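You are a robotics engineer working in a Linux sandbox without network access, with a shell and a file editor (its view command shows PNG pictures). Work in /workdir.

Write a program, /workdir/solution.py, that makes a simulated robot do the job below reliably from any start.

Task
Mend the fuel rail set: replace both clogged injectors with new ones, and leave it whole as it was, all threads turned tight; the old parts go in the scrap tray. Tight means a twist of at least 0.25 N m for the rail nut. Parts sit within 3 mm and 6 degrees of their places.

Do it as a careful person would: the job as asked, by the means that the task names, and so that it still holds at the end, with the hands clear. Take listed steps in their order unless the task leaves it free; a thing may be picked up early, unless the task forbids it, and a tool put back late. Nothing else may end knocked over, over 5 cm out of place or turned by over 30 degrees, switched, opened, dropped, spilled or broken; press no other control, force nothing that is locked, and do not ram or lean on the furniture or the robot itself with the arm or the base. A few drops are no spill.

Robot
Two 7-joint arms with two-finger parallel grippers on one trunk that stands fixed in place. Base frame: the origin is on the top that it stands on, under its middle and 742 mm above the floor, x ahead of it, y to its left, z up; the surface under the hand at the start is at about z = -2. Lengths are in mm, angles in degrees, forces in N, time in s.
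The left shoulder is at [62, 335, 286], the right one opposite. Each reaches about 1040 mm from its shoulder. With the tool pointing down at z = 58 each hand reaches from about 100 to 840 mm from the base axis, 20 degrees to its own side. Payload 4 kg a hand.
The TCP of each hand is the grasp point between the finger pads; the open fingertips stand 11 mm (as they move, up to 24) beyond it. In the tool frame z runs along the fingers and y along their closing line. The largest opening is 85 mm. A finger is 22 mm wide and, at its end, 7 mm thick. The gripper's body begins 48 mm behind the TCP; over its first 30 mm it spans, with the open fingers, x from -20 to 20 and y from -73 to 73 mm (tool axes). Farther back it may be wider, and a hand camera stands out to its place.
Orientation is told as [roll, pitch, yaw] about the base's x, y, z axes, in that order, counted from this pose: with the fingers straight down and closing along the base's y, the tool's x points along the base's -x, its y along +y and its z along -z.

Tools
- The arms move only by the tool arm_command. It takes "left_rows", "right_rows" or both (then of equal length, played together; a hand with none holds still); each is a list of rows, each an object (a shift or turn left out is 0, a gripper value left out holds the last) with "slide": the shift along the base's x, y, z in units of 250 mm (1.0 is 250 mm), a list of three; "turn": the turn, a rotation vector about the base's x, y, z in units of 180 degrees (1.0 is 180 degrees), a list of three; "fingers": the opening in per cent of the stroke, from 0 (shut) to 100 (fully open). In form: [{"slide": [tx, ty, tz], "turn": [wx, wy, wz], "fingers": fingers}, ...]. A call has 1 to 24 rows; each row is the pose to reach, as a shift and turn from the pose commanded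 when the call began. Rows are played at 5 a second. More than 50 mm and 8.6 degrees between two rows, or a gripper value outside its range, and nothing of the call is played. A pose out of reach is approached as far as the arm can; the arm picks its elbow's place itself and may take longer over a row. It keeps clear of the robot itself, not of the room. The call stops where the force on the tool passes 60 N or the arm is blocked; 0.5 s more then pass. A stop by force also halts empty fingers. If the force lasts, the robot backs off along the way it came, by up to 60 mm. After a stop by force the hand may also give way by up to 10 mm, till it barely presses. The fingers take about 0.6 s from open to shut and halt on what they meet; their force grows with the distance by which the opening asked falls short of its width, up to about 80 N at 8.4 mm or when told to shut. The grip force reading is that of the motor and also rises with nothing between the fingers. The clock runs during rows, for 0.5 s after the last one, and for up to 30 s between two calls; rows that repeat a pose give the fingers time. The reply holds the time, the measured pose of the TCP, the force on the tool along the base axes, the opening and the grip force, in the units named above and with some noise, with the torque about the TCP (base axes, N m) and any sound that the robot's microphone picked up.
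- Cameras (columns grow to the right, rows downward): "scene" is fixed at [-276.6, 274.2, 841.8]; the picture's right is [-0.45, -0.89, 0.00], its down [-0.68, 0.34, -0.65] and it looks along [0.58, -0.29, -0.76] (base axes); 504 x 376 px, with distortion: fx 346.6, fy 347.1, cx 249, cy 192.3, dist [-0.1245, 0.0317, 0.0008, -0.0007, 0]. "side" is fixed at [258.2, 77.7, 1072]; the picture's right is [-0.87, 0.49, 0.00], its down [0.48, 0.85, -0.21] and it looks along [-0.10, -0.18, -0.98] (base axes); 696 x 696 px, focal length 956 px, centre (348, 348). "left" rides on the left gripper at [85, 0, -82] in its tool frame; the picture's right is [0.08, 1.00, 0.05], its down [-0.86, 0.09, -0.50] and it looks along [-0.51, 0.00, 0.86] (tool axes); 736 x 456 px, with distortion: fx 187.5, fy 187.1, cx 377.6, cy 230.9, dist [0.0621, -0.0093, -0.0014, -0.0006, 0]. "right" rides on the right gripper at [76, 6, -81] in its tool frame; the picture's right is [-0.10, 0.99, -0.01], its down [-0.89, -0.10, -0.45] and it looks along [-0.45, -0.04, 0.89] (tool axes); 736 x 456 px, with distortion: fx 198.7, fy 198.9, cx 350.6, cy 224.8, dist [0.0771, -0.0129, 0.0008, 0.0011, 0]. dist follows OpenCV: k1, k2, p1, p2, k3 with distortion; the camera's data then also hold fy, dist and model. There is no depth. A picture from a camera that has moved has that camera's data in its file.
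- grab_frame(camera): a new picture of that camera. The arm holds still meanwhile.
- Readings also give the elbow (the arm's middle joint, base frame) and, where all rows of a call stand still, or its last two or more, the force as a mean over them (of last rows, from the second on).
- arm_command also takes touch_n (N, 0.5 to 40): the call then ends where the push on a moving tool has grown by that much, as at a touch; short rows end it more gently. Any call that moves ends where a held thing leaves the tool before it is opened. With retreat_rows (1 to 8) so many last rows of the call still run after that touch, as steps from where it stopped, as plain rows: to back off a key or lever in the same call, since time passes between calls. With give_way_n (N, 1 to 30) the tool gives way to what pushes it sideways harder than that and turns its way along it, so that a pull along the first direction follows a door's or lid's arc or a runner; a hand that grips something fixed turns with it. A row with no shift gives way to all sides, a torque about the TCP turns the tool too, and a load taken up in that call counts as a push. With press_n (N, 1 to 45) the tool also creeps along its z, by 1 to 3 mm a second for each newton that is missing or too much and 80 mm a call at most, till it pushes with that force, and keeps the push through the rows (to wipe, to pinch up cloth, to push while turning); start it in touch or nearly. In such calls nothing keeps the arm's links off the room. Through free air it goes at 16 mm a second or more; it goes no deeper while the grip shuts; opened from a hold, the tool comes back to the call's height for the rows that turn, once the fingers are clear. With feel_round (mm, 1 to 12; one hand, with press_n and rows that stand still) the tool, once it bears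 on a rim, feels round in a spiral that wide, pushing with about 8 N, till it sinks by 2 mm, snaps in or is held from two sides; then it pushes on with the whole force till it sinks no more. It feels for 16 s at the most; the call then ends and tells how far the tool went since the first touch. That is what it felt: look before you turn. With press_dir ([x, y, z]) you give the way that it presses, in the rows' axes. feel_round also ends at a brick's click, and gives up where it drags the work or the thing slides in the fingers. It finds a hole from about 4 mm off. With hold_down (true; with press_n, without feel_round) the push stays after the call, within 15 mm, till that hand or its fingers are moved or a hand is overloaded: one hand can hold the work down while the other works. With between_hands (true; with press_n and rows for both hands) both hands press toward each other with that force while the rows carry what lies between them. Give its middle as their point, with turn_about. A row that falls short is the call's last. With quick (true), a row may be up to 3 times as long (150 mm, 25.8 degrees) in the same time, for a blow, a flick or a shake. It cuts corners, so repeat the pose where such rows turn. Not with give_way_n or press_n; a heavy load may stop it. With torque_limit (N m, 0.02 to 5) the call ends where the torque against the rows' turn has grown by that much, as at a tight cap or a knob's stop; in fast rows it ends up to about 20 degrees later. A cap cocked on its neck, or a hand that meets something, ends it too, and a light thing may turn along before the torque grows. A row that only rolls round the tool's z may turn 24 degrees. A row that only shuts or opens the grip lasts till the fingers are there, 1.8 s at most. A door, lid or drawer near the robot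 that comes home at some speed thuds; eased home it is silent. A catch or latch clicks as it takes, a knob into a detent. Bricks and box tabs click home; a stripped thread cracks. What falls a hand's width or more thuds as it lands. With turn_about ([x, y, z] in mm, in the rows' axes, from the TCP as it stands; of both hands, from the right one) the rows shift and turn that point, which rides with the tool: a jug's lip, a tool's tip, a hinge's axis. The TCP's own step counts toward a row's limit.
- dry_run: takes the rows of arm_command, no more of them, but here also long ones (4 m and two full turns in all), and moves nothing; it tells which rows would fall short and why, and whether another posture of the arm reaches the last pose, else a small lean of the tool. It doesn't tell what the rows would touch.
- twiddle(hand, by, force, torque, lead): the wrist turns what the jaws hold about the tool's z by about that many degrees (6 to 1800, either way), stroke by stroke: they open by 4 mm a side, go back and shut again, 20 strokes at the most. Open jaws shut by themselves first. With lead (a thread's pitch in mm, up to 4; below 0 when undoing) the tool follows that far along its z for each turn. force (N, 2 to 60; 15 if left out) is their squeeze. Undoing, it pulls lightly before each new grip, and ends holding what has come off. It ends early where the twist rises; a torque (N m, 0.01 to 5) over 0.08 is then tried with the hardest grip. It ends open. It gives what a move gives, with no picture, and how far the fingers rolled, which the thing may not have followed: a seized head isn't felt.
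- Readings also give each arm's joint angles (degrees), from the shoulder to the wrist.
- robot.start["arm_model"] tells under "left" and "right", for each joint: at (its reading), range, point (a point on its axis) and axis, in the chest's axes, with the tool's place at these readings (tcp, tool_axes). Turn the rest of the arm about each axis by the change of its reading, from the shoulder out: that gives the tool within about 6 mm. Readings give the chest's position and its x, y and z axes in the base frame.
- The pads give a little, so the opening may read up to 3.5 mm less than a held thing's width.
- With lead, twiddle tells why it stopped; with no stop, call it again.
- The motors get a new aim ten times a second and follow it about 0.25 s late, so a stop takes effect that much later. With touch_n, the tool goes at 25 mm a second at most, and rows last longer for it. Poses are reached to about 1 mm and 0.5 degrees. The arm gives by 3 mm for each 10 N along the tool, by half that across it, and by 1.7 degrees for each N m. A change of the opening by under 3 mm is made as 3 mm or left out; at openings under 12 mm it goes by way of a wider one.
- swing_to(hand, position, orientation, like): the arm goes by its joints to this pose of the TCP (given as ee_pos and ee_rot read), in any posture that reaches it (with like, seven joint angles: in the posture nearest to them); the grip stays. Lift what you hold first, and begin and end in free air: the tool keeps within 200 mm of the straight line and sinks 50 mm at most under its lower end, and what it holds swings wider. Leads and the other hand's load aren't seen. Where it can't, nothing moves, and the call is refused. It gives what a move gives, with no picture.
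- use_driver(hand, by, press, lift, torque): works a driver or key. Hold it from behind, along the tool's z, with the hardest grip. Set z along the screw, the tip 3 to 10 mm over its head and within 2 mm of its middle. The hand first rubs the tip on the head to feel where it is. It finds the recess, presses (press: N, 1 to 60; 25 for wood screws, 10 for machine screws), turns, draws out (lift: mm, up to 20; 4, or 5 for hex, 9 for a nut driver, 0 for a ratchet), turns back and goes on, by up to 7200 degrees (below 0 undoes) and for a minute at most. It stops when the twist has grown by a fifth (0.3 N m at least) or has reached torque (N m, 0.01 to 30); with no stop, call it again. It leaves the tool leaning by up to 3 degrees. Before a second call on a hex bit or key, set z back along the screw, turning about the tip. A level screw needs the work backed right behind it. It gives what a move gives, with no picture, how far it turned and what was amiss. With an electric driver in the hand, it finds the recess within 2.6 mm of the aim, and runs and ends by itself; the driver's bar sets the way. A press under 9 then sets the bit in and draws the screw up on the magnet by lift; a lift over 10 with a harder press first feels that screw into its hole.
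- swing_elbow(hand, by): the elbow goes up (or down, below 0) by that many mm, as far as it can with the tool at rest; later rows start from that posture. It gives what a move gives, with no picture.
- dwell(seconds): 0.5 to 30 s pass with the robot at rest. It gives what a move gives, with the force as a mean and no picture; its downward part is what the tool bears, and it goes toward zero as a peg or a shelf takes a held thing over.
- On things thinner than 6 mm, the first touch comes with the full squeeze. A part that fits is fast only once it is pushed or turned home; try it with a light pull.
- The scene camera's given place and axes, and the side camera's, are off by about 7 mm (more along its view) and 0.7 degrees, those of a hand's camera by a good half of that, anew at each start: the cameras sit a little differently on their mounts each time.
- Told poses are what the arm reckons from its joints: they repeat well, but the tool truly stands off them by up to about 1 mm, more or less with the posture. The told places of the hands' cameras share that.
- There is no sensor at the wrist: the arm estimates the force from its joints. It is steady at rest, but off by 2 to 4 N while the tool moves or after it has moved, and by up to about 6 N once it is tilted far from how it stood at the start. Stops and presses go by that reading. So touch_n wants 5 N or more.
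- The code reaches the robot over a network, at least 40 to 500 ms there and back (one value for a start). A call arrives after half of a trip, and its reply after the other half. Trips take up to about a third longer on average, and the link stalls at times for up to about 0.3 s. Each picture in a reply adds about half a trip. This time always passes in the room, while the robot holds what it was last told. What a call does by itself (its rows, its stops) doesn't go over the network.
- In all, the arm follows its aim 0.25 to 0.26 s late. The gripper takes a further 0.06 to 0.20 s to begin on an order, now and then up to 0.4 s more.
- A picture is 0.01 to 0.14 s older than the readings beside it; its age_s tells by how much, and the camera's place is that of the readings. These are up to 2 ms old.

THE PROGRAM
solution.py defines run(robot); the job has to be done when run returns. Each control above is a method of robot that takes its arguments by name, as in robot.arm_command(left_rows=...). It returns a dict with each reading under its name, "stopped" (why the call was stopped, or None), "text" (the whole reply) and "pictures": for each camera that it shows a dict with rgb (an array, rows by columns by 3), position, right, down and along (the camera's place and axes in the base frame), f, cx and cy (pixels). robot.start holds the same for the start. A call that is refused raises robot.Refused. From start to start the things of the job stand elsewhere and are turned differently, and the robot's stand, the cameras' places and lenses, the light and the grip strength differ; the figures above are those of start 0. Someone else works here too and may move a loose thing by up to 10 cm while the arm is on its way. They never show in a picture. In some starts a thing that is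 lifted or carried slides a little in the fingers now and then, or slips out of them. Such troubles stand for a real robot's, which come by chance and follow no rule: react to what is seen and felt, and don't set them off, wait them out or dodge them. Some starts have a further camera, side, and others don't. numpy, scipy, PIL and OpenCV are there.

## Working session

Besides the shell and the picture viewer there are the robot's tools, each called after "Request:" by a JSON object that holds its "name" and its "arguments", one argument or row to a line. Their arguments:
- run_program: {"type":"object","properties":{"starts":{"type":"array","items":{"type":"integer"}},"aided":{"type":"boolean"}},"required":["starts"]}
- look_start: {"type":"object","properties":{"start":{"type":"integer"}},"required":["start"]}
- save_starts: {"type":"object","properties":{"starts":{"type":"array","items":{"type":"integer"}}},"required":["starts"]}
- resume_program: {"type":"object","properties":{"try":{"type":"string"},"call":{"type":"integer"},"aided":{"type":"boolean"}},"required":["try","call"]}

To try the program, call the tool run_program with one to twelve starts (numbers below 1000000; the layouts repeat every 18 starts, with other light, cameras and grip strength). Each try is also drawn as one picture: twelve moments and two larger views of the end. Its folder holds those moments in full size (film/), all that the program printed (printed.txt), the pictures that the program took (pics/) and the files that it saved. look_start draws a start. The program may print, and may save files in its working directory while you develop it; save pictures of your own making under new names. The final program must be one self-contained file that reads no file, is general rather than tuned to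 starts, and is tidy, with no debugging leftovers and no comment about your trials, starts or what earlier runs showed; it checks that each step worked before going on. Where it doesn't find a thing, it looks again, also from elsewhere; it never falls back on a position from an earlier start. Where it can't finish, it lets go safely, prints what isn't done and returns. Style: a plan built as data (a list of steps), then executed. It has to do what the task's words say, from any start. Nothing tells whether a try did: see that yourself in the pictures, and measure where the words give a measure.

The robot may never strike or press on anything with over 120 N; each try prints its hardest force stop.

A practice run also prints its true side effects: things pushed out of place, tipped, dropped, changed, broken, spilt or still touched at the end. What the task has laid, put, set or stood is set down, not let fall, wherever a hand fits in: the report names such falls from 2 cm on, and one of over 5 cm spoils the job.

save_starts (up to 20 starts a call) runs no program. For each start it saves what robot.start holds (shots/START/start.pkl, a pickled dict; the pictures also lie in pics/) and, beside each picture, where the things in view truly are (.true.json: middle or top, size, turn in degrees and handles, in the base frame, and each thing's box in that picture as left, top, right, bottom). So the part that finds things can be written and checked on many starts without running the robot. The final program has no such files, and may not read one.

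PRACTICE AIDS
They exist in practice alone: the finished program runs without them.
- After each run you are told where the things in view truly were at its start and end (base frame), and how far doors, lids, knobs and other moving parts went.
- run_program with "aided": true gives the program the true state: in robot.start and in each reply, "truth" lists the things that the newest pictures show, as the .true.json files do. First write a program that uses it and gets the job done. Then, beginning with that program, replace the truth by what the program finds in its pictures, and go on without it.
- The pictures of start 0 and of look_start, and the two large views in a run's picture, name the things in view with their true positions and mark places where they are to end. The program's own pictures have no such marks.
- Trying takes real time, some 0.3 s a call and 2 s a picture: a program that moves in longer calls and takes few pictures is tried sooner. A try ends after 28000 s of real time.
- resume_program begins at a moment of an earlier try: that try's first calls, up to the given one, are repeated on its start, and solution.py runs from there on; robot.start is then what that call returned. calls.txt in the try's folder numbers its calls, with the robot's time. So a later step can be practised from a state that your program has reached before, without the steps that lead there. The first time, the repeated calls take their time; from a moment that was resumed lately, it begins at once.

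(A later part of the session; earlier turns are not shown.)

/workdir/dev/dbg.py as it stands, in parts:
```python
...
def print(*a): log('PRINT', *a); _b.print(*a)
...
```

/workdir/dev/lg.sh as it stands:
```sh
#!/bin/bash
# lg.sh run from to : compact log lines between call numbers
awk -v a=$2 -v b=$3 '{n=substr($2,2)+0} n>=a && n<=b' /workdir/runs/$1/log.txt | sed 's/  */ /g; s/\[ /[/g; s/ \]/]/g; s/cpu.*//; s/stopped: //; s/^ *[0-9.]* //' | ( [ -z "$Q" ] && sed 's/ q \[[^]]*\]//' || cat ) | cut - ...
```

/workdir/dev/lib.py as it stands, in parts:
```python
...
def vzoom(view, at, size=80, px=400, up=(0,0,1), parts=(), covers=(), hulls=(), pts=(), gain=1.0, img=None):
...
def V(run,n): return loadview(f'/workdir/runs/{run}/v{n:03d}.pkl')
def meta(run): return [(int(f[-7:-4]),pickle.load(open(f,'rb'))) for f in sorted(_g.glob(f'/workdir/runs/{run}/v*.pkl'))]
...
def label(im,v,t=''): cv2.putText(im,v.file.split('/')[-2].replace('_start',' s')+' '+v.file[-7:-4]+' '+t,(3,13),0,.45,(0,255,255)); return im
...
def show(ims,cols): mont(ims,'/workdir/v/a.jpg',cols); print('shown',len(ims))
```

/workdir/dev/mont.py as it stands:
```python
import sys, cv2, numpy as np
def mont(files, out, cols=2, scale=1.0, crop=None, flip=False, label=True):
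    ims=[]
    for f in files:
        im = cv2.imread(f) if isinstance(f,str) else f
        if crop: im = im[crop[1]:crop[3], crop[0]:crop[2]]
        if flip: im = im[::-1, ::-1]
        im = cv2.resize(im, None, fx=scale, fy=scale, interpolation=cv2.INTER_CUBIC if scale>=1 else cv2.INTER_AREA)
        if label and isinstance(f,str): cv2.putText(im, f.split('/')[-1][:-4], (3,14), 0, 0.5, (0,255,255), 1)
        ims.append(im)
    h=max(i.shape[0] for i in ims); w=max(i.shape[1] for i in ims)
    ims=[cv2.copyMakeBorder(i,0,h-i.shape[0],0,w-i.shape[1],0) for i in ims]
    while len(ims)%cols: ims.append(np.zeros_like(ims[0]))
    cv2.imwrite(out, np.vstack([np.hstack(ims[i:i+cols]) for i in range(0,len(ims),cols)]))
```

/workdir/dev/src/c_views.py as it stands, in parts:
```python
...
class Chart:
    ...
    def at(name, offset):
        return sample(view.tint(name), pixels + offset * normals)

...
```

```bash
cd /workdir/dev; grep -n "passed\|60 N" ../runs/023_start42/log.txt | cut -c1-260; n=$(grep -m1 "60 N" ../runs/023_start42/log.txt | awk '{print substr($2,2)}'); W=170 ./lg.sh 023_start42 $((n-5)) $((n+2)); echo; grep "PRINT" ../runs/023_start44/log.txt | cut -c1-140;  Q=1 W=260 ./lg.sh 023_start44 0 8
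```

```text
401: 731.8 #387    L shift<press<put_back_rail [274.3  70.6 126.3] [ 0.1  1.4 97.1] g 22.0 F [ 0  0 -3] T -0.11 q [ 46  19  -4 123   1  37  32] stops so far: 1, the hardest at 60 N stopped in row 1 (left hand): the force on the tool passed its limit at 60 N (t
402: 732.5 #388    L shift<press<put_back_rail [274.4  70.5 126.4] [ 0.   1.4 97.1] g 22.0 F [ 0  0 -4] T -0.13 q [ 46  19  -4 123   1  37  32] stops so far: 1, the hardest at 60 N
403: 733.8 #389    L set_gap<let_go<put_back_rail [274.5  70.5 126.5] [ 0.   1.4 97.1] g 34.0 F [ 1 -1 -1] T 0.01 q [ 46  19  -4 123   1  37  32] stops so far: 1, the hardest at 60 N
404: 735.1 #390    L follow<move<let_go [274.2  72.1 160.9] [ 0.   1.4 97.1] g 34.4 F [ 1  0 -2] T -0.08 q [ 46  15  -4 120   1  44  33] stops so far: 1, the hardest at 60 N
406: 736.3 #391    L follow<move<travel [274.5  71.4 191. ] [ 0.   1.4 97.1] g 34.0 F [ 0  0 -1] T -0.07 q [ 45  12  -5 117   0  50  33] stops so far: 1, the hardest at 60 N
407: 741.8 #393    L follow<travel<travel [459.1 372.7 256.1] [   0.4   -0.2 -109. ] g 34.0 F [0 0 0] T 0.04 q [ 20  17  34  99 -11  67 -54] stops so far: 1, the hardest at 60 N
408: 745.6 #394    L follow<travel<travel [444.6 500.6  76.1] [  0.1   0.  -60.1] g 34.0 F [-1  0  0] T -0.15 q [  1  37  37 111 -33  43 -65] stops so far: 1, the hardest at 60 N
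409: 746.8 #395    L set_gap<travel<travel [444.7 500.6  76.2] [  0.1   0.  -60.1] g 85.1 F [-1  0  0] T -0.15 q [  1  37  37 111 -33  43 -65] stops so far: 1, the hardest at 60 N
411: 752.6 #398    L follow<travel<travel [446.  499.7 246.4] [ -0.1  -0.2 167. ] g 85.1 F [-1 -1 -1] T -0.02 q [-11  19  17  96  -6  66  43] stops so far: 1, the hardest at 60 N
412: 756.8 #399    L follow<travel<travel [445.4 499.6 120.2] [-0.1  0.  90. ] g 85.1 F [ 1 -1  0] T -0.03 q [-22  28   2 107  -1  44 115] stops so far: 1, the hardest at 60 N
415: 758.9 #401    L set_gap<travel<travel [445.5 499.7 120.3] [-0.1 -0.1 90. ] g 36.9 F [ 2 -1  0] T -0.03 q [-22  28   2 107  -1  44 115] stops so far: 1, the hardest at 60 N
416: 764.4 #403    L follow<travel<travel [445.7 499.4  74.9] [  0.1   0.2 180. ] g 36.9 F [0 0 1] T 0.02 q [-12  34  16 110 -15  38  38] stops so far: 1, the hardest at 60 N
417: 765.4 #404    L follow<travel<travel [445.4 499.4  59.9] [   0.1    0.2 -180. ] g 36.9 F [ 0  1 -1] T 0.13 q [-13  36  16 111 -16  35  39] stops so far: 1, the hardest at 60 N
421: 766.7 #406    L follow<move<settle [445.2 498.5  39.2] [  0.1   0.  179.9] g 36.9 F [0 0 0] T 0.12 q [-14  38  14 111 -17  32  40] stops so far: 1, the hardest at 60 N
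422: 767.7 #407    L follow<move<settle [445.8 499.3  40.3] [  0.1   0.  179.9] g 36.9 F [ 0 -1  0] T -0.12 q [-14  38  14 111 -17  33  40] stops so far: 1, the hardest at 60 N
423: 770.5 #408    L shift<feel<close_on [446.  499.1  20.5] [  0.1   0.  179.9] g 36.9 F [ 0 -1  1] T 0.19 q [-15  41  13 112 -18  30  40] stops so far: 1, the hardest at 60 N
424: 771.7 #409    L set_gap<close_on<pick_up [446.1 499.1  20.6] [  0.1   0.  179.9] g 25.3 F [ 0 -1  1] T 0.19 q [-15  41  13 112 -18  30  40] stops so far: 1, the hardest at 60 N
427: 775.7 #411    L shift<lift<pick_up [446.5 499.2  50.3] [  0.1   0.  179.9] g 25.3 F [ 0  1 -2] T 0.0 q [-14  37  15 111 -16  34  39] stops so far: 1, the hardest at 60 N
428: 777.0 #412    L follow<move<travel [445.8 499.5  80.3] [  0.1   0.  179.9] g 25.3 F [-1  0  0] T -0.18 q [-13  33  16 110 -14  39  38] stops so far: 1, the hardest at 60 N
429: 781.5 #414    L follow<travel<travel [255.5 227.3 179.9] [ -0.2   0.  160.3] g 25.3 F [-1  0  1] T -0.01 q [ 22  -1  -5 134   0  46  -8] stops so far: 1, the hardest at 60 N
432: 782.6 #416    L follow<move<settle [256.  228.1 169.4] [ -0.2   0.  159.8] g 25.3 F [-1  0  0] T 0.16 q [ 22   1  -5 136   0  44  -8] stops so far: 1, the hardest at 60 N
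433: 785.0 #417    L shift<feel<lower_home [255.5 227.7 159.3] [  0.    0.  159.8] g 25.3 F [ 0 -1  2] T 0.0 q [ 22   2  -5 137   0  41  -8] stops so far: 1, the hardest at 60 N stopped in row 9 (left hand): the force on the tool changed by as much as was aske
434: 786.2 #418    L shift<feel<lower_home [255.5 227.7 159.3] [  0.    0.  159.8] g 25.3 F [0 0 2] T -0.01 q [ 22   2  -5 137   0  41  -8] stops so far: 1, the hardest at 60 N stopped in row 3 (left hand): the force on the tool changed by as much as was asked
435: 789.0 #419    L roll<start_nut<screw_on_nut [254.7 227.6 158.9] [ 0.1  0.  39.7] g 25.3 F [-3 -1  2] T -0.04 q [ 17   2 -11 137   1  41 112] stops so far: 1, the hardest at 60 N
436: 790.4 #420    L set_gap<let_go<start_nut [254.7 227.6 158.9] [ 0.   0.  39.5] g 37.6 F [0 1 1] T -0.02 q [ 17   2 -11 137   1  41 112] stops so far: 1, the hardest at 60 N
437: 791.8 #421    L follow<move<let_go [255.8 227.9 194.4] [ 0.  0. 40.] g 37.6 F [ 0 -1  0] T -0.09 q [ 16  -2 -10 132   0  50 114] stops so far: 1, the hardest at 60 N
438: 792.9 #422    L follow<move<travel [255.5 228.  209.2] [ 0.  0. 40.] g 37.6 F [0 0 0] T -0.12 q [ 16  -4 -10 131  -1  54 114] stops so far: 1, the hardest at 60 N
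439: 797.7 #424    L follow<travel<travel [255.2 228.  186.6] [  0.   -0.1 152.2] g 37.6 F [ 0  0 -1] T 0.06 q [ 10  -1 -16 133  -1  48   2] stops so far: 1, the hardest at 60 N
440: 799.1 #425    L set_gap<travel<travel [255.1 228.1 186.4] [  0.   -0.1 152.2] g 85.1 F [ 0  0 -1] T 0.04 q [ 10  -1 -16 133  -1  48   2] stops so far: 1, the hardest at 60 N
442: 802.3 #427    L roll<look_at_nut<screw_on_nut [255.1 227.7 186.3] [ 0.1  0.1 22. ] g 85.1 F [-1  0 -2] T -0.02 q [ 14  -1 -13 133   0  48 131] stops so far: 1, the hardest at 60 N
443: 803.3 #428    L follow<move<look_at_nut [255.  227.7 186.1] [ 0.2  0.1 22.2] g 85.1 F [-1  0 -2] T -0.04 q [ 14  -1 -13 133   0  48 131] stops so far: 1, the hardest at 60 N
445: 808.9 #430    L roll<look_at_nut<screw_on_nut [255.  227.6 186.5] [  0.2  -0.1 -77.5] g 85.1 F [-1  0 -1] T -0.01 q [   8   -2  -19  133   -1   48 -129] stops so far: 1, the hardest at 60 N
446: 809.9 #431    L follow<move<look_at_nut [255.1 227.6 186.5] [  0.2  -0.1 -77.6] g 85.1 F [-1  0 -1] T -0.01 q [   8   -2  -19  133   -1   48 -129] stops so far: 1, the hardest at 60 N
449: 811.5 #433    L set_gap<grip_nut<turn_down [255.  227.6 186.4] [  0.2  -0.1 -77.7] g 37.2 F [-1  0 -1] T -0.02 q [   8   -2  -19  133   -1   48 -129] stops so far: 1, the hardest at 60 N
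450: 812.5 #434    L follow<move<settle [254.3 228.1 181.1] [  0.2  -0.1 -77.7] g 37.2 F [ 0 -1 -1] T 0.13 q [   8   -1  -19  134    0   46 -129] stops so far: 1, the hardest at 60 N
451: 815.3 #435    L shift<feel<close_on [255.  228.1 161.1] [  0.2  -0.1 -77.7] g 37.2 F [-1  0  1] T 0.1 q [   8    2  -19  137    1   41 -131] stops so far: 1, the hardest at 60 N
452: 816.5 #436    L set_gap<close_on<grip_nut [254.9 228.2 161.2] [  0.2  -0.1 -77.7] g 25.3 F [-1  0  1] T 0.09 q [   8    2  -19  137    1   41 -131] stops so far: 1, the hardest at 60 N
453: 821.9 #437    L roll<turn_down<screw_on_nut [254.7 227.6 160.1] [ 0.1  0.  22.5] g 25.3 F [ 0 -3  0] T -0.03 q [ -3   3 -31 136   2  41 127] stops so far: 1, the hardest at 60 N
454: 822.9 #438    L set_gap<regrip_nut<turn_down [254.7 227.6 160.1] [ 0.1  0.  22.5] g 37.6 F [ 0 -2  0] T 0.0 q [ -3   3 -31 136   2  41 127] stops so far: 1, the hardest at 60 N
455: 828.3 #439    L roll<regrip_nut<turn_down [255.2 227.9 160.9] [ -0.2  -0.3 -77.6] g 37.6 F [ 0 -1  0] T -0.11 q [  11    2  -16  136    0   41 -130] stops so far: 1, the hardest at 60 N
456: 829.5 #440    L set_gap<regrip_nut<turn_down [255.2 228.  160.9] [ -0.3  -0.3 -77.7] g 24.9 F [ 0 -2  0] T -0.08 q [  11    2  -16  136    0   41 -130] stops so far: 1, the hardest at 60 N
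457: 834.9 #441    L roll<turn_down<screw_on_nut [254.8 227.7 160.2] [-0.3  0.  22.1] g 24.9 F [-2  5  5] T -0.09 q [  0   3 -27 136   2  41 129] stops so far: 1, the hardest at 60 N
458: 836.3 #442    L set_gap<regrip_nut<turn_down [254.7 227.7 160.2] [-0.3 -0.1 22. ] g 37.2 F [0 0 0] T 0.0 q [  0   3 -27 137   2  41 129] stops so far: 1, the hardest at 60 N
459: 841.7 #443    L roll<regrip_nut<turn_down [255.  228.4 159.4] [  0.1   0.  -77.6] g 37.2 F [ 1 -1  1] T -0.01 q [  14    2  -13  137    1   41 -131] stops so far: 1, the hardest at 60 N
460: 842.9 #444    L set_gap<regrip_nut<turn_down [254.8 228.4 159.5] [  0.    0.  -77.7] g 24.9 F [-1 -1  0] T -0.03 q [  14    2  -13  137    1   41 -130] stops so far: 1, the hardest at 60 N
461: 848.2 #445    L roll<turn_down<screw_on_nut [254.5 227.6 158.4] [ 0.1  0.  22.1] g 24.9 F [ 0 -4  0] T -0.02 q [  3   3 -26 136   2  41 128] stops so far: 1, the hardest at 60 N
462: 849.9 #446    L set_gap<regrip_nut<turn_down [254.5 227.7 158.4] [ 0.1  0.1 21.9] g 37.2 F [ 0 -1  0] T 0.03 q [  3   3 -26 136   2  41 128] stops so far: 1, the hardest at 60 N
463: 855.2 #447    L roll<regrip_nut<turn_down [255.1 227.9 158.7] [  0.1  -0.1 -77.6] g 37.2 F [-1  1  0] T -0.03 q [  16    2  -12  137    1   41 -130] stops so far: 1, the hardest at 60 N
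464: 856.4 #448    L set_gap<regrip_nut<turn_down [255.  227.9 158.8] [  0.   -0.1 -77.7] g 25.3 F [-2  1  1] T -0.05 q [  16    2  -12  137    1   41 -130] stops so far: 1, the hardest at 60 N
465: 861.8 #449    L roll<turn_down<screw_on_nut [254.8 228.  158.1] [ 0.  -0.1 22.2] g 25.3 F [0 0 1] T -0.22 q [  4   3 -24 137   2  40 128] stops so far: 1, the hardest at 60 N
466: 863.0 #450    L set_gap<regrip_nut<turn_down [254.8 227.9 158.1] [ 0.  -0.1 22.2] g 37.6 F [ 0 -1  1] T -0.19 q [  4   3 -24 137   2  40 128] stops so far: 1, the hardest at 60 N
467: 868.4 #451    L roll<regrip_nut<turn_down [254.9 228.2 157.7] [ -0.1  -0.2 -77.7] g 37.6 F [0 0 0] T -0.23 q [  17    2  -10  137    0   40 -130] stops so far: 1, the hardest at 60 N
468: 869.6 #452    L set_gap<regrip_nut<turn_down [254.9 228.2 157.7] [ -0.1  -0.2 -77.7] g 24.9 F [0 0 1] T -0.21 q [  17    2  -10  137    0   40 -130] stops so far: 1, the hardest at 60 N
469: 876.2 #453    L roll<turn_down<screw_on_nut [254.6 227.8 156.8] [-0.3 -0.2 22.3] g 24.9 F [0 1 0] T -0.05 q [  4   3 -24 137   2  40 128] stops so far: 1, the hardest at 60 N
470: 877.4 #454    L set_gap<regrip_nut<turn_down [254.6 227.8 156.8] [-0.3 -0.2 22.2] g 37.2 F [0 0 0] T -0.07 q [  4   3 -24 137   2  40 128] stops so far: 1, the hardest at 60 N
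471: 882.9 #455    L roll<regrip_nut<turn_down [254.8 228.1 156.9] [ -0.1   0.2 -77.4] g 37.2 F [0 1 2] T -0.04 q [  18    3   -9  137    1   40 -131] stops so far: 1, the hardest at 60 N
472: 884.3 #456    L set_gap<regrip_nut<turn_down [254.8 228.2 156.9] [ -0.2   0.2 -77.9] g 24.9 F [-1  1  2] T -0.1 q [  18    3   -9  137    1   40 -130] stops so far: 1, the hardest at 60 N
473: 889.6 #457    L roll<turn_down<screw_on_nut [254.7 228.  155.9] [-0.1  0.2 22. ] g 24.9 F [-3 -3  1] T -0.11 q [  4   3 -24 137   2  40 129] stops so far: 1, the hardest at 60 N
474: 890.8 #458    L set_gap<regrip_nut<turn_down [254.7 228.  155.8] [-0.1  0.2 22.5] g 37.2 F [-1  0  0] T -0.07 q [  4   3 -23 137   2  40 128] stops so far: 1, the hardest at 60 N
475: 896.2 #459    L roll<regrip_nut<turn_down [254.8 228.1 155.9] [ -0.2   0.  -77.7] g 37.2 F [-1  1 -1] T 0.09 q [  19    3   -8  137    0   40 -130] stops so far: 1, the hardest at 60 N
476: 897.4 #460    L set_gap<regrip_nut<turn_down [255.  228.1 156. ] [ -0.1   0.  -77.7] g 25.3 F [0 2 0] T 0.12 q [  19    3   -9  137    0   40 -130] stops so far: 1, the hardest at 60 N
477: 901.2 #461    L roll<turn_down<screw_on_nut [255.  227.9 155.5] [ -0.4  -0.1 126.1] g 25.3 F [3 3 2] T -0.2 q [ 11   3 -17 137   2  40  24] stops so far: 1, the hardest at 60 N stopped in row 16 (left hand): the torque grew by the amount asked; the comman
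478: 903.0 #462    L set_gap<let_go<turn_down [255.  227.9 155.5] [ -0.4  -0.2 126.5] g 37.6 F [-1  0 -1] T -0.16 q [ 11   3 -17 137   2  40  23] stops so far: 1, the hardest at 60 N
479: 904.4 #463    L follow<move<let_go [254.5 227.8 191. ] [ -0.4  -0.2 127. ] g 37.6 F [-1  0  0] T -0.12 q [ 11  -2 -17 133   0  49  26] stops so far: 1, the hardest at 60 N
480: 906.7 #465    L follow<travel<travel [255.6 228.2 180.6] [  0.    0.1 152.7] g 37.6 F [ 0 -2  0] T -0.15 q [  9  -1 -17 134   0  46   1] stops so far: 1, the hardest at 60 N
481: 907.9 #466    L set_gap<travel<travel [255.6 228.2 180.7] [  0.    0.2 152.7] g 85.1 F [ 0 -2  0] T -0.15 q [  9  -1 -17 134   0  46   1] stops so far: 1, the hardest at 60 N
483: 911.0 #468    L roll<look_at_nut<screw_on_nut [254.9 228.1 180.2] [ 0.   0.  22.4] g 85.1 F [-1  1  0] T 0.1 q [ 11  -1 -16 134   0  46 131] stops so far: 1, the hardest at 60 N
484: 912.0 #469    L follow<move<look_at_nut [255.  228.2 180.2] [ 0.   0.  22.6] g 85.1 F [-1  1  0] T 0.08 q [ 11  -1 -16 134   0  46 130] stops so far: 1, the hardest at 60 N
486: 917.6 #471    L roll<look_at_nut<screw_on_nut [254.9 228.2 180.1] [  0.2   0.3 -77.3] g 85.1 F [0 1 0] T 0.0 q [   9   -1  -18  134    0   46 -130] stops so far: 1, the hardest at 60 N
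487: 918.6 #472    L follow<move<look_at_nut [255.  228.2 180.2] [  0.2   0.2 -77.5] g 85.1 F [0 1 0] T 0.0 q [   9   -1  -18  134    0   46 -130] stops so far: 1, the hardest at 60 N
490: 920.6 #474    L set_gap<grip_nut<turn_down [255.  228.2 180.1] [  0.2   0.2 -77.5] g 37.2 F [0 1 0] T 0.01 q [   9   -1  -18  134    0   46 -130] stops so far: 1, the hardest at 60 N
491: 921.6 #475    L follow<move<settle [255.7 227.4 175.4] [ -0.2  -0.1 -77.5] g 37.2 F [ 0 -1  1] T 0.02 q [   9    0  -18  135    0   45 -130] stops so far: 1, the hardest at 60 N
492: 922.6 #476    L follow<move<settle [254.8 228.  175.4] [ -0.1  -0.1 -77.5] g 37.2 F [ 0 -1 -1] T 0.08 q [   9    0  -18  135    0   45 -129] stops so far: 1, the hardest at 60 N
493: 925.4 #477    L shift<feel<close_on [254.6 228.2 155.4] [  0.2   0.2 -77.5] g 37.2 F [0 0 0] T -0.04 q [  10    3  -18  137    2   40 -132] stops so far: 1, the hardest at 60 N
494: 926.6 #478    L set_gap<close_on<grip_nut [254.9 228.1 155.5] [  0.2   0.2 -77.5] g 24.9 F [-3 -1  0] T -0.31 q [  10    3  -18  137    2   40 -132] stops so far: 1, the hardest at 60 N
495: 927.6 #479    L roll<turn_down<screw_on_nut [254.9 228.1 155.3] [  0.3   0.3 -84.1] g 24.9 F [-4  1  7] T -0.86 q [  10    3  -19  137    2   40 -126] stops so far: 1, the hardest at 60 N stopped in row 2 (left hand): the torque grew by the amount asked; 
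496: 929.4 #480    L set_gap<let_go<turn_down [254.9 228.1 155.2] [  0.3   0.5 -83.4] g 37.2 F [1 0 1] T -0.11 q [  10    3  -19  137    2   40 -127] stops so far: 1, the hardest at 60 N
497: 930.8 #481    L follow<move<let_go [254.2 228.  190.3] [  0.3   0.5 -82.9] g 37.2 F [1 1 1] T -0.13 q [   9   -2  -18  133    0   49 -124] stops so far: 1, the hardest at 60 N
498: 931.8 #482    L follow<move<let_go [254.2 227.9 190.2] [  0.3   0.5 -82.9] g 37.2 F [1 1 1] T -0.12 q [  10   -2  -18  133    0   49 -124] stops so far: 1, the hardest at 60 N
499: 936.9 #484    L follow<travel<travel [255.3 228.3 180.6] [  0.1  -0.3 152.5] g 37.2 F [0 1 1] T -0.09 q [ 14   0 -13 134   0  47   1] stops so far: 1, the hardest at 60 N
500: 938.1 #485    L set_gap<travel<travel [255.3 228.4 180.6] [  0.1  -0.2 152.5] g 85.1 F [0 1 1] T -0.1 q [ 14   0 -13 134   0  47   1] stops so far: 1, the hardest at 60 N
< truncated lines 82-107 >
...T 0.07 q [  58   13   15  116   -4   53 -120] stops so far: 1, the hardest at 60 N
542:1004.1 #525    R follow<move<travel [294.9 -87.5 207.9] [  0.7   0.1 100.1] g 37.6 F [ 1 -1  0] T 0.05 q [  58   11   16  114   -4   56 -121] stops so far: 1, the hardest at 60 N
543:1009.2 #527    R follow<travel<travel [294.1 -88.6 185.9] [  -0.1   -0.1 -134.2] g 37.6 F [ 2 -1  1] T 0.16 q [ 41  13  -5 116   1  50  -1] stops so far: 1, the hardest at 60 N
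544:1010.4 #528    R set_gap<travel<travel [294.1 -88.6 186. ] [  -0.1   -0.1 -134.2] g 85.1 F [ 2 -1  1] T 0.16 q [ 41  13  -5 116   1  50  -1] stops so far: 1, the hardest at 60 N
546:1013.5 #530    R roll<look_at_nut<screw_on_nut [293.7 -88.1 185.7] [-0.1  0.  95.9] g 85.1 F [ 2 -1  0] T 0.04 q [  61   13   18  117   -5   50 -124] stops so far: 1, the hardest at 60 N
547:1014.5 #531    R follow<move<look_at_nut [293.8 -87.9 185.7] [-0.1  0.  95.9] g 85.1 F [ 2 -1  0] T 0.04 q [  61   13   18  117   -5   50 -124] stops so far: 1, the hardest at 60 N
549:1020.1 #533    R roll<look_at_nut<screw_on_nut [294.6 -88.1 186.1] [ 0.   0.  -4.1] g 85.1 F [ 0 -1  1] T 0.05 q [ 24  15 -26 116   8  51 121] stops so far: 1, the hardest at 60 N
550:1021.1 #534    R follow<move<look_at_nut [294.5 -88.1 186. ] [-0.1  0.  -4.4] g 85.1 F [0 0 1] T 0.05 q [ 24  15 -26 116   8  51 121] stops so far: 1, the hardest at 60 N
553:1022.8 #536    R set_gap<grip_nut<turn_down [294.5 -88.1 186. ] [-0.1  0.  -4.4] g 36.5 F [ 0 -1  1] T 0.05 q [ 24  15 -26 116   8  51 121] stops so far: 1, the hardest at 60 N
554:1023.8 #537    R follow<move<settle [293.3 -88.1 180.8] [-0.1  0.1 -3.9] g 36.5 F [ 0 -1  2] T 0.21 q [ 25  16 -26 116   9  50 121] stops so far: 1, the hardest at 60 N
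555:1024.8 #538    R follow<move<settle [294.6 -87.9 181.9] [-0.1  0.  -3.9] g 36.5 F [-1 -1  1] T 0.17 q [ 24  16 -26 116   9  50 121] stops so far: 1, the hardest at 60 N
556:1027.6 #539    R shift<feel<close_on [294.5 -88.6 161.4] [-0.1  0.1 -3.8] g 36.5 F [ 1 -1  3] T 0.12 q [ 25  18 -25 118  10  46 119] stops so far: 1, the hardest at 60 N
557:1028.8 #540    R set_gap<close_on<grip_nut [294.6 -88.1 161.7] [ 0.   0.1 -3.8] g 24.3 F [ 1 -1  3] T 0.14 q [ 25  18 -25 118  10  46 119] stops so far: 1, the hardest at 60 N
558:1034.2 #541    R roll<turn_down<screw_on_nut [294.2 -87.5 160.8] [ 0.   0.  95.7] g 24.3 F [-1  0  1] T 0.13 q [  69   16   29  120  -11   46 -118] stops so far: 1, the hardest at 60 N
559:1035.2 #542    R set_gap<regrip_nut<turn_down [294.7 -87.4 160.8] [-0.1  0.  95.9] g 35.9 F [1 0 0] T 0.13 q [  69   16   29  120  -11   46 -118] stops so far: 1, the hardest at 60 N
560:1040.6 #543    R roll<regrip_nut<turn_down [294.7 -87.7 161.2] [ 0.  -0.2 -4.1] g 35.9 F [-1 -2  0] T -0.09 q [ 25  18 -26 118  11  46 118] stops so far: 1, the hardest at 60 N
561:1042.0 #544    R set_gap<regrip_nut<turn_down [294.5 -87.9 161.2] [ 0.  -0.2 -4. ] g 24.9 F [-1 -4  0] T -0.11 q [ 25  18 -26 118  11  46 118] stops so far: 1, the hardest at 60 N
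562:1049.4 #545    R roll<turn_down<screw_on_nut [294.2 -87.7 160.2] [-0.1 -0.2 95.8] g 24.9 F [-1 -1  0] T 0.08 q [  71   17   31  120  -12   46 -117] stops so far: 1, the hardest at 60 N
563:1050.4 #546    R set_gap<regrip_nut<turn_down [294.2 -87.7 160.2] [-0.1 -0.3 95.8] g 37.6 F [ 0 -1  0] T 0.1 q [  70   16   31  120  -12   46 -116] stops so far: 1, the hardest at 60 N
564:1055.8 #547    R roll<regrip_nut<turn_down [294.2 -88.  159.8] [ 0.3  0.  -3.9] g 37.2 F [1 0 1] T 0.0 q [ 23  18 -28 119  11  46 118] stops so far: 1, the hardest at 60 N
565:1057.0 #548    R set_gap<regrip_nut<turn_down [294.2 -88.  159.8] [ 0.3  0.  -4. ] g 25.3 F [1 0 1] T 0.01 q [ 23  18 -28 119  11  46 118] stops so far: 1, the hardest at 60 N
566:1062.4 #549    R roll<turn_down<screw_on_nut [294.5 -87.9 159. ] [ 0.2  0.  96. ] g 25.3 F [ 0 -2  1] T 0.01 q [  70   17   30  120  -12   46 -117] stops so far: 1, the hardest at 60 N
567:1063.5 #550    R set_gap<regrip_nut<turn_down [294.5 -88.  159. ] [ 0.2  0.  96. ] g 37.6 F [ 0 -2  1] T 0.02 q [  69   17   30  120  -12   46 -117] stops so far: 1, the hardest at 60 N
568:1068.9 #551    R roll<regrip_nut<turn_down [294.6 -87.8 159. ] [ 0.1 -0.2 -4. ] g 37.6 F [ 0 -1  0] T -0.17 q [ 25  18 -26 119  11  46 118] stops so far: 1, the hardest at 60 N
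569:1070.1 #552    R set_gap<regrip_nut<turn_down [294.5 -87.9 159.2] [ 0.1 -0.2 -4.1] g 24.3 F [ 0 -1  1] T -0.18 q [ 25  18 -26 119  11  46 118] stops so far: 1, the hardest at 60 N
570:1077.9 #553    R roll<turn_down<screw_on_nut [294.3 -88.  158. ] [ 0.  -0.2 95.9] g 24.3 F [ 2 -2  2] T 0.02 q [  69   17   29  120  -12   46 -117] stops so far: 1, the hardest at 60 N
571:1078.9 #554    R set_gap<regrip_nut<turn_down [294.3 -88.1 158. ] [ 0.  -0.2 96. ] g 35.9 F [ 2 -2  2] T 0.02 q [  69   17   29  120  -12   46 -117] stops so far: 1, the hardest at 60 N
572:1084.3 #555    R roll<regrip_nut<turn_down [294.5 -88.4 158.5] [ 0.1 -0.3 -4. ] g 35.9 F [ 0 -3  1] T -0.06 q [ 24  18 -28 119  12  46 117] stops so far: 1, the hardest at 60 N
573:1085.5 #556    R set_gap<regrip_nut<turn_down [294.6 -88.1 158.5] [ 0.1 -0.3 -4.1] g 24.9 F [ 0 -2  1] T -0.06 q [ 24  18 -28 119  12  46 117] stops so far: 1, the hardest at 60 N
574:1091.7 #557    R roll<turn_down<screw_on_nut [294.3 -87.9 157.6] [ 0.  -0.4 95.5] g 24.9 F [-2  1  2] T 0.07 q [  70   17   30  120  -12   46 -116] stops so far: 1, the hardest at 60 N
575:1092.7 #558    R set_gap<regrip_nut<turn_down [294.9 -87.9 157.7] [ 0.  -0.4 96. ] g 37.2 F [ 0 -2  2] T 0.06 q [  70   17   30  120  -12   46 -116] stops so far: 1, the hardest at 60 N
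576:1098.1 #559    R roll<regrip_nut<turn_down [294.6 -88.2 157.4] [ 0.2 -0.1 -4. ] g 37.2 F [ 1 -1  1] T 0.1 q [ 24  18 -26 119  11  45 118] stops so far: 1, the hardest at 60 N
577:1099.3 #560    R set_gap<regrip_nut<turn_down [294.7 -87.9 157.5] [ 0.2  0.  -4.1] g 25.3 F [ 0 -2  1] T 0.1 q [ 24  18 -26 119  11  45 118] stops so far: 1, the hardest at 60 N
578:1104.7 #561    R roll<turn_down<screw_on_nut [294.3 -87.6 156.7] [ 0.2 -0.1 95.9] g 25.3 F [-2  0  0] T -0.02 q [  69   17   30  120  -12   46 -116] stops so far: 1, the hardest at 60 N
579:1106.1 #562    R set_gap<regrip_nut<turn_down [295.  -88.  156.7] [ 0.2 -0.1 95.9] g 37.6 F [-1 -1  0] T -0.14 q [  69   17   30  120  -12   46 -116] stops so far: 1, the hardest at 60 N
580:1111.5 #563    R roll<regrip_nut<turn_down [294.  -87.6 156.3] [ 0.  -0.3 -3.8] g 37.6 F [1 0 2] T 0.08 q [ 24  18 -28 119  12  45 117] stops so far: 1, the hardest at 60 N
581:1112.7 #564    R set_gap<regrip_nut<turn_down [294.1 -87.9 156.3] [ 0.  -0.2 -3.9] g 24.3 F [ 1 -1  2] T 0.12 q [ 24  18 -28 119  12  45 117] stops so far: 1, the hardest at 60 N
582:1116.3 #565    R roll<turn_down<screw_on_nut [294.2 -88.  155.8] [   0.    -0.2 -155. ] g 24.3 F [-3  3  2] T 0.02 q [ 50  16   6 120  -2  44 -18] stops so far: 1, the hardest at 60 N stopped in row 15 (right hand): the torque grew by the amount asked; the
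583:1117.5 #566    R set_gap<let_go<turn_down [294.2 -88.  155.8] [   0.    -0.1 -154.2] g 35.9 F [ 0 -1  2] T 0.19 q [ 50  16   5 120  -2  44 -18] stops so far: 1, the hardest at 60 N
584:1118.9 #567    R follow<move<let_go [294.2 -87.9 190.8] [   0.    -0.1 -154.2] g 35.9 F [ 0 -1  1] T 0.02 q [ 50  12   5 116  -2  52 -18] stops so far: 1, the hardest at 60 N
585:1121.0 #569    R follow<travel<travel [294.2 -87.8 180.5] [   0.1   -0.2 -134.4] g 35.9 F [ 1 -1  0] T 0.23 q [ 47  14   2 117   0  50   0] stops so far: 1, the hardest at 60 N
586:1122.2 #570    R set_gap<travel<travel [294.2 -87.8 180.6] [   0.1   -0.1 -134.4] g 84.7 F [ 1 -1  0] T 0.23 q [ 47  14   2 117   0  50   0] stops so far: 1, the hardest at 60 N
588:1125.4 #572    R roll<look_at_nut<screw_on_nut [294.1 -87.6 180.5] [ 0.  -0.3 95.8] g 84.7 F [ 0 -2 -1] T 0.11 q [  67   14   26  118   -8   50 -120] stops so far: 1, the hardest at 60 N
589:1126.4 #573    R follow<move<look_at_nut [294.1 -87.6 180.5] [ 0.  -0.3 95.8] g 84.7 F [ 0 -2 -1] T 0.1 q [  67   14   26  118   -8   50 -120] stops so far: 1, the hardest at 60 N
591:1131.9 #575    R roll<look_at_nut<screw_on_nut [294.2 -88.1 180.6] [ 0.2 -0.2 -4.1] g 84.7 F [ 0 -1  2] T -0.08 q [ 26  15 -24 117   8  50 122] stops so far: 1, the hardest at 60 N
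592:1132.9 #576    R follow<move<look_at_nut [294.1 -88.  180.5] [ 0.2 -0.1 -4.3] g 84.7 F [ 0 -1  2] T -0.08 q [ 26  15 -24 117   8  50 121] stops so far: 1, the hardest at 60 N
595:1134.8 #578    R set_gap<grip_nut<turn_down [294.1 -88.  180.6] [ 0.2 -0.1 -4.3] g 37.6 F [ 0 -1  2] T -0.07 q [ 26  15 -24 117   8  50 121] stops so far: 1, the hardest at 60 N
596:1135.8 #579    R follow<move<settle [294.3 -88.  175. ] [-0.3  0.2 -4.3] g 37.6 F [ 0 -1  3] T 0.11 q [ 26  16 -24 117   8  49 121] stops so far: 1, the hardest at 60 N
597:1138.6 #580    R shift<feel<close_on [294.3 -87.7 155.6] [-0.2  0.2 -4.3] g 37.6 F [ 1 -1  2] T -0.11 q [ 27  18 -23 119  10  45 119] stops so far: 1, the hardest at 60 N
598:1140.0 #581    R set_gap<close_on<grip_nut [294.3 -87.7 155.7] [-0.2  0.2 -4.3] g 24.3 F [ 2 -3  2] T 0.26 q [ 27  18 -23 119  10  45 119] stops so far: 1, the hardest at 60 N
599:1141.1 #582    R roll<turn_down<screw_on_nut [294.4 -87.8 155.6] [ -0.2   0.2 -15.5] g 24.3 F [ 0 -4  1] T -0.48 q [ 30  18 -19 119   8  45 110] stops so far: 1, the hardest at 60 N stopped in row 3 (right hand): the torque grew by the amount asked; the co
600:1142.2 #583    R set_gap<let_go<turn_down [294.4 -87.8 155.6] [ -0.2   0.2 -14.1] g 35.9 F [ 1 -2  0] T 0.21 q [ 30  18 -19 119   8  45 112] stops so far: 1, the hardest at 60 N
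601:1143.6 #584    R follow<move<let_go [294.4 -87.4 190.9] [ -0.1   0.2 -14.1] g 35.9 F [ 0 -1 -2] T -0.11 q [ 29  14 -21 115   6  52 114] stops so far: 1, the hardest at 60 N
602:1144.5 #585    R follow<move<let_go [294.2 -87.5 190.7] [ -0.2   0.3 -14.1] g 35.9 F [ 0 -1 -2] T -0.11 q [ 29  14 -20 115   6  52 114] stops so far: 1, the hardest at 60 N
603:1149.5 #587    R follow<travel<travel [294.9 -88.5 180.1] [  -0.1   -0.2 -133.9] g 35.9 F [2 0 1] T 0.17 q [ 44  14  -2 117   0  50   0] stops so far: 1, the hardest at 60 N
604:1150.7 #588    R set_gap<travel<travel [294.9 -88.5 180.2] [  -0.1   -0.2 -133.9] g 85.1 F [ 2 -1  1] T 0.17 q [ 44  14  -2 117   0  50   0] stops so far: 1, the hardest at 60 N
606:1153.8 #590    R roll<look_at_nut<screw_on_nut [294.4 -88.8 179.9] [ 0.   0.1 95.6] g 85.1 F [ 1 -2  0] T 0.32 q [  65   14   23  118   -7   50 -122] stops so far: 1, the hardest at 60 N
607:1154.8 #591    R follow<move<look_at_nut [294.8 -88.4 179.9] [ 0.   0.  95.8] g 85.1 F [ 1 -2  0] T 0.27 q [  65   14   23  118   -7   50 -122] stops so far: 1, the hardest at 60 N
609:1160.4 #593    R roll<look_at_nut<screw_on_nut [294.9 -88.3 180.1] [ 0.1 -0.1 -3.8] g 85.1 F [ 0 -2  1] T 0.04 q [ 24  16 -27 116   9  50 120] stops so far: 1, the hardest at 60 N
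610:1161.4 #594    R follow<move<look_at_nut [295.  -88.5 179.9] [ 0.  -0.1 -4.1] g 85.1 F [ 0 -2  1] T 0.02 q [ 24  16 -27 116   9  50 120] stops so far: 1, the hardest at 60 N
614:1167.5 #597    R follow<travel<travel [ 432.6 -384.   311.4] [  -0.3    0.1 -163.5] g 85.1 F [0 1 0] T -0.07 q [ 1 10 12 95 -2 75 28] stops so far: 1, the hardest at 60 N
615:1170.9 #598    R follow<travel<travel [ 369.2 -539.4  379.8] [ -0.1   0.1 120.2] g 85.1 F [1 0 0] T -0.01 q [ -7   8  33  85  -5  88 -20] stops so far: 1, the hardest at 60 N
#382 L follow<move<settle [274. 70.2 148.8] [0.1 0.2 96.9] g 22.0 F [0 2 -3] T -0.01
#383 L shift<feel<lower_home [274.5 70.4 126.5] [0. 0.8 97.] g 22.0 F [0 0 -4] T -0.05 stopped in row 16 (left hand): the force on the tool changed by as much as was aske
#384 L shift<feel<lower_home [274.6 70.4 126.6] [0.2 0.9 97.1] g 22.0 F [0 -1 -2] T -0.1 stopped in row 4 (left hand): the force on the tool changed by as much as was ask
#385 L shift<press<put_back_rail [274.6 70.4 126.4] [0.1 1. 97.1] g 22.0 F [0 2 3] T 0.15
#386 L shift<press<put_back_rail [274.5 70.4 126.6] [0. 1. 97.1] g 22.0 F [-1 11 15] T -0.07
#387 L shift<press<put_back_rail [274.3 70.6 126.3] [0.1 1.4 97.1] g 22.0 F [0 0 -3] T -0.11 stops so far: 1, the hardest at 60 N stopped in row 1 (left hand): the force 
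#388 L shift<press<put_back_rail [274.4 70.5 126.4] [0. 1.4 97.1] g 22.0 F [0 0 -4] T -0.13 stops so far: 1, the hardest at 60 N
#389 L set_gap<let_go<put_back_rail [274.5 70.5 126.5] [0. 1.4 97.1] g 34.0 F [1 -1 -1] T 0.01 stops so far: 1, the hardest at 60 N

   5.3 #12 PRINT Trouble in the step 'find the set, the tray and the new injectors': the right arm finds no way to its place.
 782.2 #441 PRINT Trouble in the step 'fit the second new injector': the right arm did not get to its place.
 916.1 #535 PRINT Trouble in the step 'screw the first rail nut on tight': the nut slipped out of the left hand.
1020.7 #599 PRINT Trouble in the step 'screw the first rail nut on tight': there is no pose with room enough.
1039.3 #609 PRINT Trouble in the step 'screw the first rail nut on tight': there is no pose with room enough.
1049.8 #617 PRINT Trouble in the step 'screw the first rail nut on tight': there is no pose with room enough.
1555.3 #850 PRINT The fuel rail set is mended.
#0 view 1 left run<run
#0 view 2 right run<run
#0 STEP find the set, the tray and the new injectors
#1 R follow<move<travel [416.3 -349.6 355.3] [0. -0.1 0.] g 85.1 F [0 0 0] T -0.06 q [-60 36 -99 90 36 95 143]
#2 R roll<ease_posture<travel [416.5 -350.3 354.8] [0.1 -0.1 -42.9] g 85.1 F [1 1 -1] T -0.17 q [-61 26 -87 90 26 89 111]
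#3 R ease_posture<travel<travel [416.4 -349.4 354.9] [0.1 0. -42.6] g 85.1 F [-1 2 -2] T -0.11 q [-41 10 -45 90 7 83 133] right hand out of reach, approached as far as the arm can: row 1
#4 dry can_follow<travel<travel right hand would fall short: row 8, 9, 10, 11, 12, 13, 14, 15, 16, 17, 18, 19, 20, 21 (row 8: joint 6, 7 at its end (1 is at the shoulder); short by 4.0 mm and 2.0 degrees; another posture of the arm 
#5 dry can_follow<travel<travel right hand would fall short: row 8, 9, 10, 11, 12, 13, 14, 15, 16, 17, 18, 19, 20, 21 (row 8: joint 6, 7 at its end (1 is at the shoulder); short by 4.0 mm and 2.0 degrees; another posture of the arm 
#6 dry can_follow<travel<travel right hand would fall short: row 8, 9, 10, 11, 12, 13, 14, 15, 16, 17, 18, 19, 20, 21 (row 8: joint 6, 7 at its end (1 is at the shoulder); short by 4.0 mm and 2.0 degrees; another posture of the arm 
#7 dry can_follow<travel<travel right hand would fall short: row 8, 9, 10, 11, 12, 13, 14, 15, 16, 17, 18, 19, 20, 21 (row 8: joint 6, 7 at its end (1 is at the shoulder); short by 4.0 mm and 2.0 degrees; another posture of the arm 
#8 dry can_follow<travel<travel right hand would fall short: row 8, 9, 10, 11, 12, 13, 14, 15, 16, 17, 18, 19, 20, 21 (row 8: joint 6, 7 at its end (1 is at the shoulder); short by 4.0 mm and 2.0 degrees; another posture of the arm 
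```

```bash
cd /workdir/dev; sed -i 's/ stops so far: [0-9]*, the hardest at [0-9]* N//' ../runs/023*/log.txt; Q=1 W=200 ./lg.sh 023_start44 437 446 | sed 's/ F \[[^]]*\] T [-0-9.]*//'; echo; W=170 ./lg.sh 023_start44 533 660 | grep "SEE\|PRINT\|park\|close_on" | sed 's/ F \[[^]]*\] T [-0-9.]*//'; for r in ../runs/023*; do grep "put_back_rail" $r/log.txt | grep "press" | sed -n '1p;$p' | awk -F'[][]' '{split($2,a," "); printf "%s ", a[3]}'; done
```

```text
#437 R follow<move<let_go [307.4 -199.2 144.4] [0.2 -3.8 102.6] g 25.0 q [38 11 17 131 -11 39 -90]
#438 R follow<move<travel [308.2 -201.3 173.9] [0.3 -3.8 102.6] g 25.0 q [39 7 18 128 -8 46 -93]
#440 R follow<travel<travel [294.1 -115.9 117.9] [-1.2 0.1 100.1] g 25.6 q [53 18 12 127 -6 34 -116]
#441 R follow<travel<travel [294.1 -115.9 117.9] [-1.3 0.1 100.1] g 25.6 q [53 18 12 127 -6 34 -116]
#441 PRINT Trouble in the step 'fit the second new injector': the right arm did not get to its place.
#442 R set_gap<draw_back<carry_out [293.6 -115.9 118.] [-1.6 0.3 100.1] g 32.0 q [54 18 13 127 -5 34 -117]
#443 R shift<draw_back<carry_out [288.2 -117.4 139.9] [-0.2 0. 100.1] g 31.7 q [53 15 13 126 -5 40 -117]
#443 STEP fit the second new injector
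#444 R follow<move<travel [288.5 -117. 154.7] [-0.2 0. 100.1] g 31.7 q [54 13 13 124 -4 43 -118]
#446 R follow<travel<travel [288. -117.8 140.1] [-0.2 0. 100.1] g 31.7 q [53 15 13 126 -5 40 -117]

#535 PRINT Trouble in the step 'screw the first rail nut on tight': the nut slipped out of the left hand.
#544 SEE nut find match 0.56 [260.8 188.5 5.9] yaw -52.1 tilt 90.0 | err [90.8 113.5 4.9] yaw -10.0 tilt 0 
#554 SEE nut find match 0.49 [298.2 175.1 1.3] yaw -113.4 tilt 90.0 | err [128.2 100.1 0.3] yaw -10.0 tilt 0 
#563 SEE nut find match 0.48 [300.6 170.9 10.2] yaw -25.7 tilt 90.0 | err [130.6 95.9 9.2] yaw -10.0 tilt 0 
#569 SEE nut find match 0.59 [262.4 177.9 11.9] yaw -30.7 tilt 90.0 | err [92.4 102.9 10.9] yaw -10.0 tilt 0 
#575 SEE nut find match 0.45 [301.7 180.2 2.7] yaw 86.8 tilt 90.0 | err [131.7 105.2 1.7] yaw -10.0 tilt 0 
#582 SEE nut find match 0.42 [302.2 182.7 9.4] yaw 36.2 tilt 90.0 | err [132.2 107.7 8.4] yaw -10.0 tilt 0 
#590 SEE nut find match 0.82 [190.4 26.5 -0.5] yaw -0.0 tilt 0.0 | err [-0.6 0.5 -1.5] yaw 150.0 tilt 180 
#599 SEE nut find match 0.80 [190.8 25.4 1.1] yaw -180.0 tilt 180.0 | err [-0.2 -0.6 0.1] yaw 150.0 tilt 180 
#599 PRINT Trouble in the step 'screw the first rail nut on tight': there is no pose with room enough.
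#609 SEE nut find match 0.77 [191. 25.5 0.8] yaw 180.0 tilt 180.0 | err [0. -0.5 -0.2] yaw 150.0 tilt 180 
#609 PRINT Trouble in the step 'screw the first rail nut on tight': there is no pose with room enough.
#617 SEE nut find match 0.71 [191.1 25.8 0.7] yaw 180.0 tilt 180.0 | err [0.1 -0.2 -0.3] yaw 150.0 tilt 180 
#617 PRINT Trouble in the step 'screw the first rail nut on tight': there is no pose with room enough.
#626 SEE nut find match 0.77 [191.1 25.6 -2.] yaw 0.0 tilt 0.0 | err [0.1 -0.4 -3.] yaw 150.0 tilt 180 
#630 SEE nut fit match 0.69 [191.2 25.7 -2.5] yaw 0.0 tilt 0.0 | err [0.2 -0.3 -3.5] yaw 150.0 tilt 180 
#630 SEE nut fit match 0.57 [190.6 25.3 -3.7] yaw 0.0 tilt 0.0 | err [-0.4 -0.7 -4.7] yaw 150.0 tilt 180 
#632 L shift<feel<close_on [191.5 25.8 17.8] [0. 0.2 -139.9] g 34.6
#633 L set_gap<close_on<pick_up [191.6 25.7 18.3] [0. 0.1 -139.9] g 22.7
#634 SEE nut fit_in_hand [191.3 25.4 -2.] yaw 0.1 tilt 0.1 | err [0.3 0.4 -3.] yaw 150.0 tilt 180 grip [-0.5 -0. 27.3] chg [-0. -0. -0.] [0. 0. 0.] 
#639 SEE nut fit_in_hand [305.6 52. 152.7] yaw -99.8 tilt 0.3 | err [0.6 -0. -3.3] yaw 50.0 tilt 180 grip [-0.5 0. 27.5] chg [-0. 0. 0.2] [-0. 0. 0.] 
#655 SEE nut find match 0.48 [305.3 52.3 128.] yaw 0.0 tilt 0.0 
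#658 L shift<feel<close_on [305. 52. 151.2] [0.1 0.2 -98.4] g 34.9
#659 L set_gap<close_on<grip_nut [305.3 51.9 151.2] [0.1 0.2 -98.4] g 23.0
117.8 117.8 121.3 121.3 125.3 125.2 121.4 121.3 126.4 126.4 120.2 120.1 119.4 119.1 126.2 126. 136.8 136.6 121.8 121.7 132.4 132.2 134.8 134.6 
```

```bash
cd /workdir/dev; W=220 ./lg.sh 023_start44 425 452 | grep -v "view\|press"; python3 - <<'E'
from lib import *
r='023_start44'
M=meta(r)
n,d=M[-1]; print([(t['centre'],t['tilt']) for t in d['truth'] if 'nut' in t['name']])
ims=[]
for n,d in M:
    if d['call'] in (590,599,626,630) or 'look_at_nut' in d['who'] and d['call']>650 and len(ims)<12 and n%2:
        v=V(r,n); t=[t for t in d['truth'] if 'nut' in t['name']]
        c=(191,25.6,1) if d['call']<640 else v.tool.at-(0,0,v.tool.at[2]-125)
        ims.append(label(vzoom(v,c,50,250),v,str([x['tilt'] for x in t])))
show(ims,4)
E
```

```text
#425 R shift<feel<lower_home [307.5 -196.7 113.8] [0. -3.8 102.7] g 12.5 F [2 0 0] T -0.15 stopped in row 12 (right hand): the force on the tool changed by as much as was asked; the commanded pose now 
#426 R shift<feel<lower_home [307.6 -196.7 113.8] [0. -3.9 102.7] g 12.5 F [2 1 1] T -0.03 stopped in row 4 (right hand): the force on the tool changed by as much as was asked; the commanded pose now l
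#436 R set_gap<let_go<snap_in [306.3 -197.1 112.4] [-0.7 -4. 102.7] g 25.0 F [-2 2 -1] T -0.07
#437 R follow<move<let_go [307.4 -199.2 144.4] [0.2 -3.8 102.6] g 25.0 F [-2 2 -2] T -0.08
#438 R follow<move<travel [308.2 -201.3 173.9] [0.3 -3.8 102.6] g 25.0 F [1 0 0] T 0.0
#440 R follow<travel<travel [294.1 -115.9 117.9] [-1.2 0.1 100.1] g 25.6 F [6 0 21] T 0.04
#441 R follow<travel<travel [294.1 -115.9 117.9] [-1.3 0.1 100.1] g 25.6 F [6 0 21] T 0.03
#441 PRINT Trouble in the step 'fit the second new injector': the right arm did not get to its place.
#442 R set_gap<draw_back<carry_out [293.6 -115.9 118.] [-1.6 0.3 100.1] g 32.0 F [2 1 0] T -0.21
#443 R shift<draw_back<carry_out [288.2 -117.4 139.9] [-0.2 0. 100.1] g 31.7 F [0 2 -2] T -0.14
#443 STEP fit the second new injector
#444 R follow<move<travel [288.5 -117. 154.7] [-0.2 0. 100.1] g 31.7 F [0 0 -1] T -0.06
#446 R follow<travel<travel [288. -117.8 140.1] [-0.2 0. 100.1] g 31.7 F [1 2 0] T -0.01
#447 R set_gap<travel<travel [288.4 -117.5 140.2] [0.3 -0.1 100.1] g 85.1 F [0 1 -1] T -0.06
#448 SEE seat [301.6 -195.4 66.3] yaw -92.6 tilt 0.0 | err [-0.4 -0.4 0.3] yaw -93.0 tilt 0 home yaw -89.8
#449 R set_gap<travel<travel [288.4 -117.4 140.3] [0.3 -0.1 100.1] g 24.0 F [0 1 -1] T -0.06
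#451 R follow<travel<travel [305.9 -195.9 157.8] [-0.1 0. -122.8] g 24.0 F [0 1 0] T 0.01
#452 R follow<move<settle [306.6 -195.5 132.2] [-0.1 0. -122.7] g 24.0 F [1 2 0] T -0.22
[([305.0, 52.0, 124.0], 180), ([307.0, -242.0, 124.0], 0)]
shown 12
```

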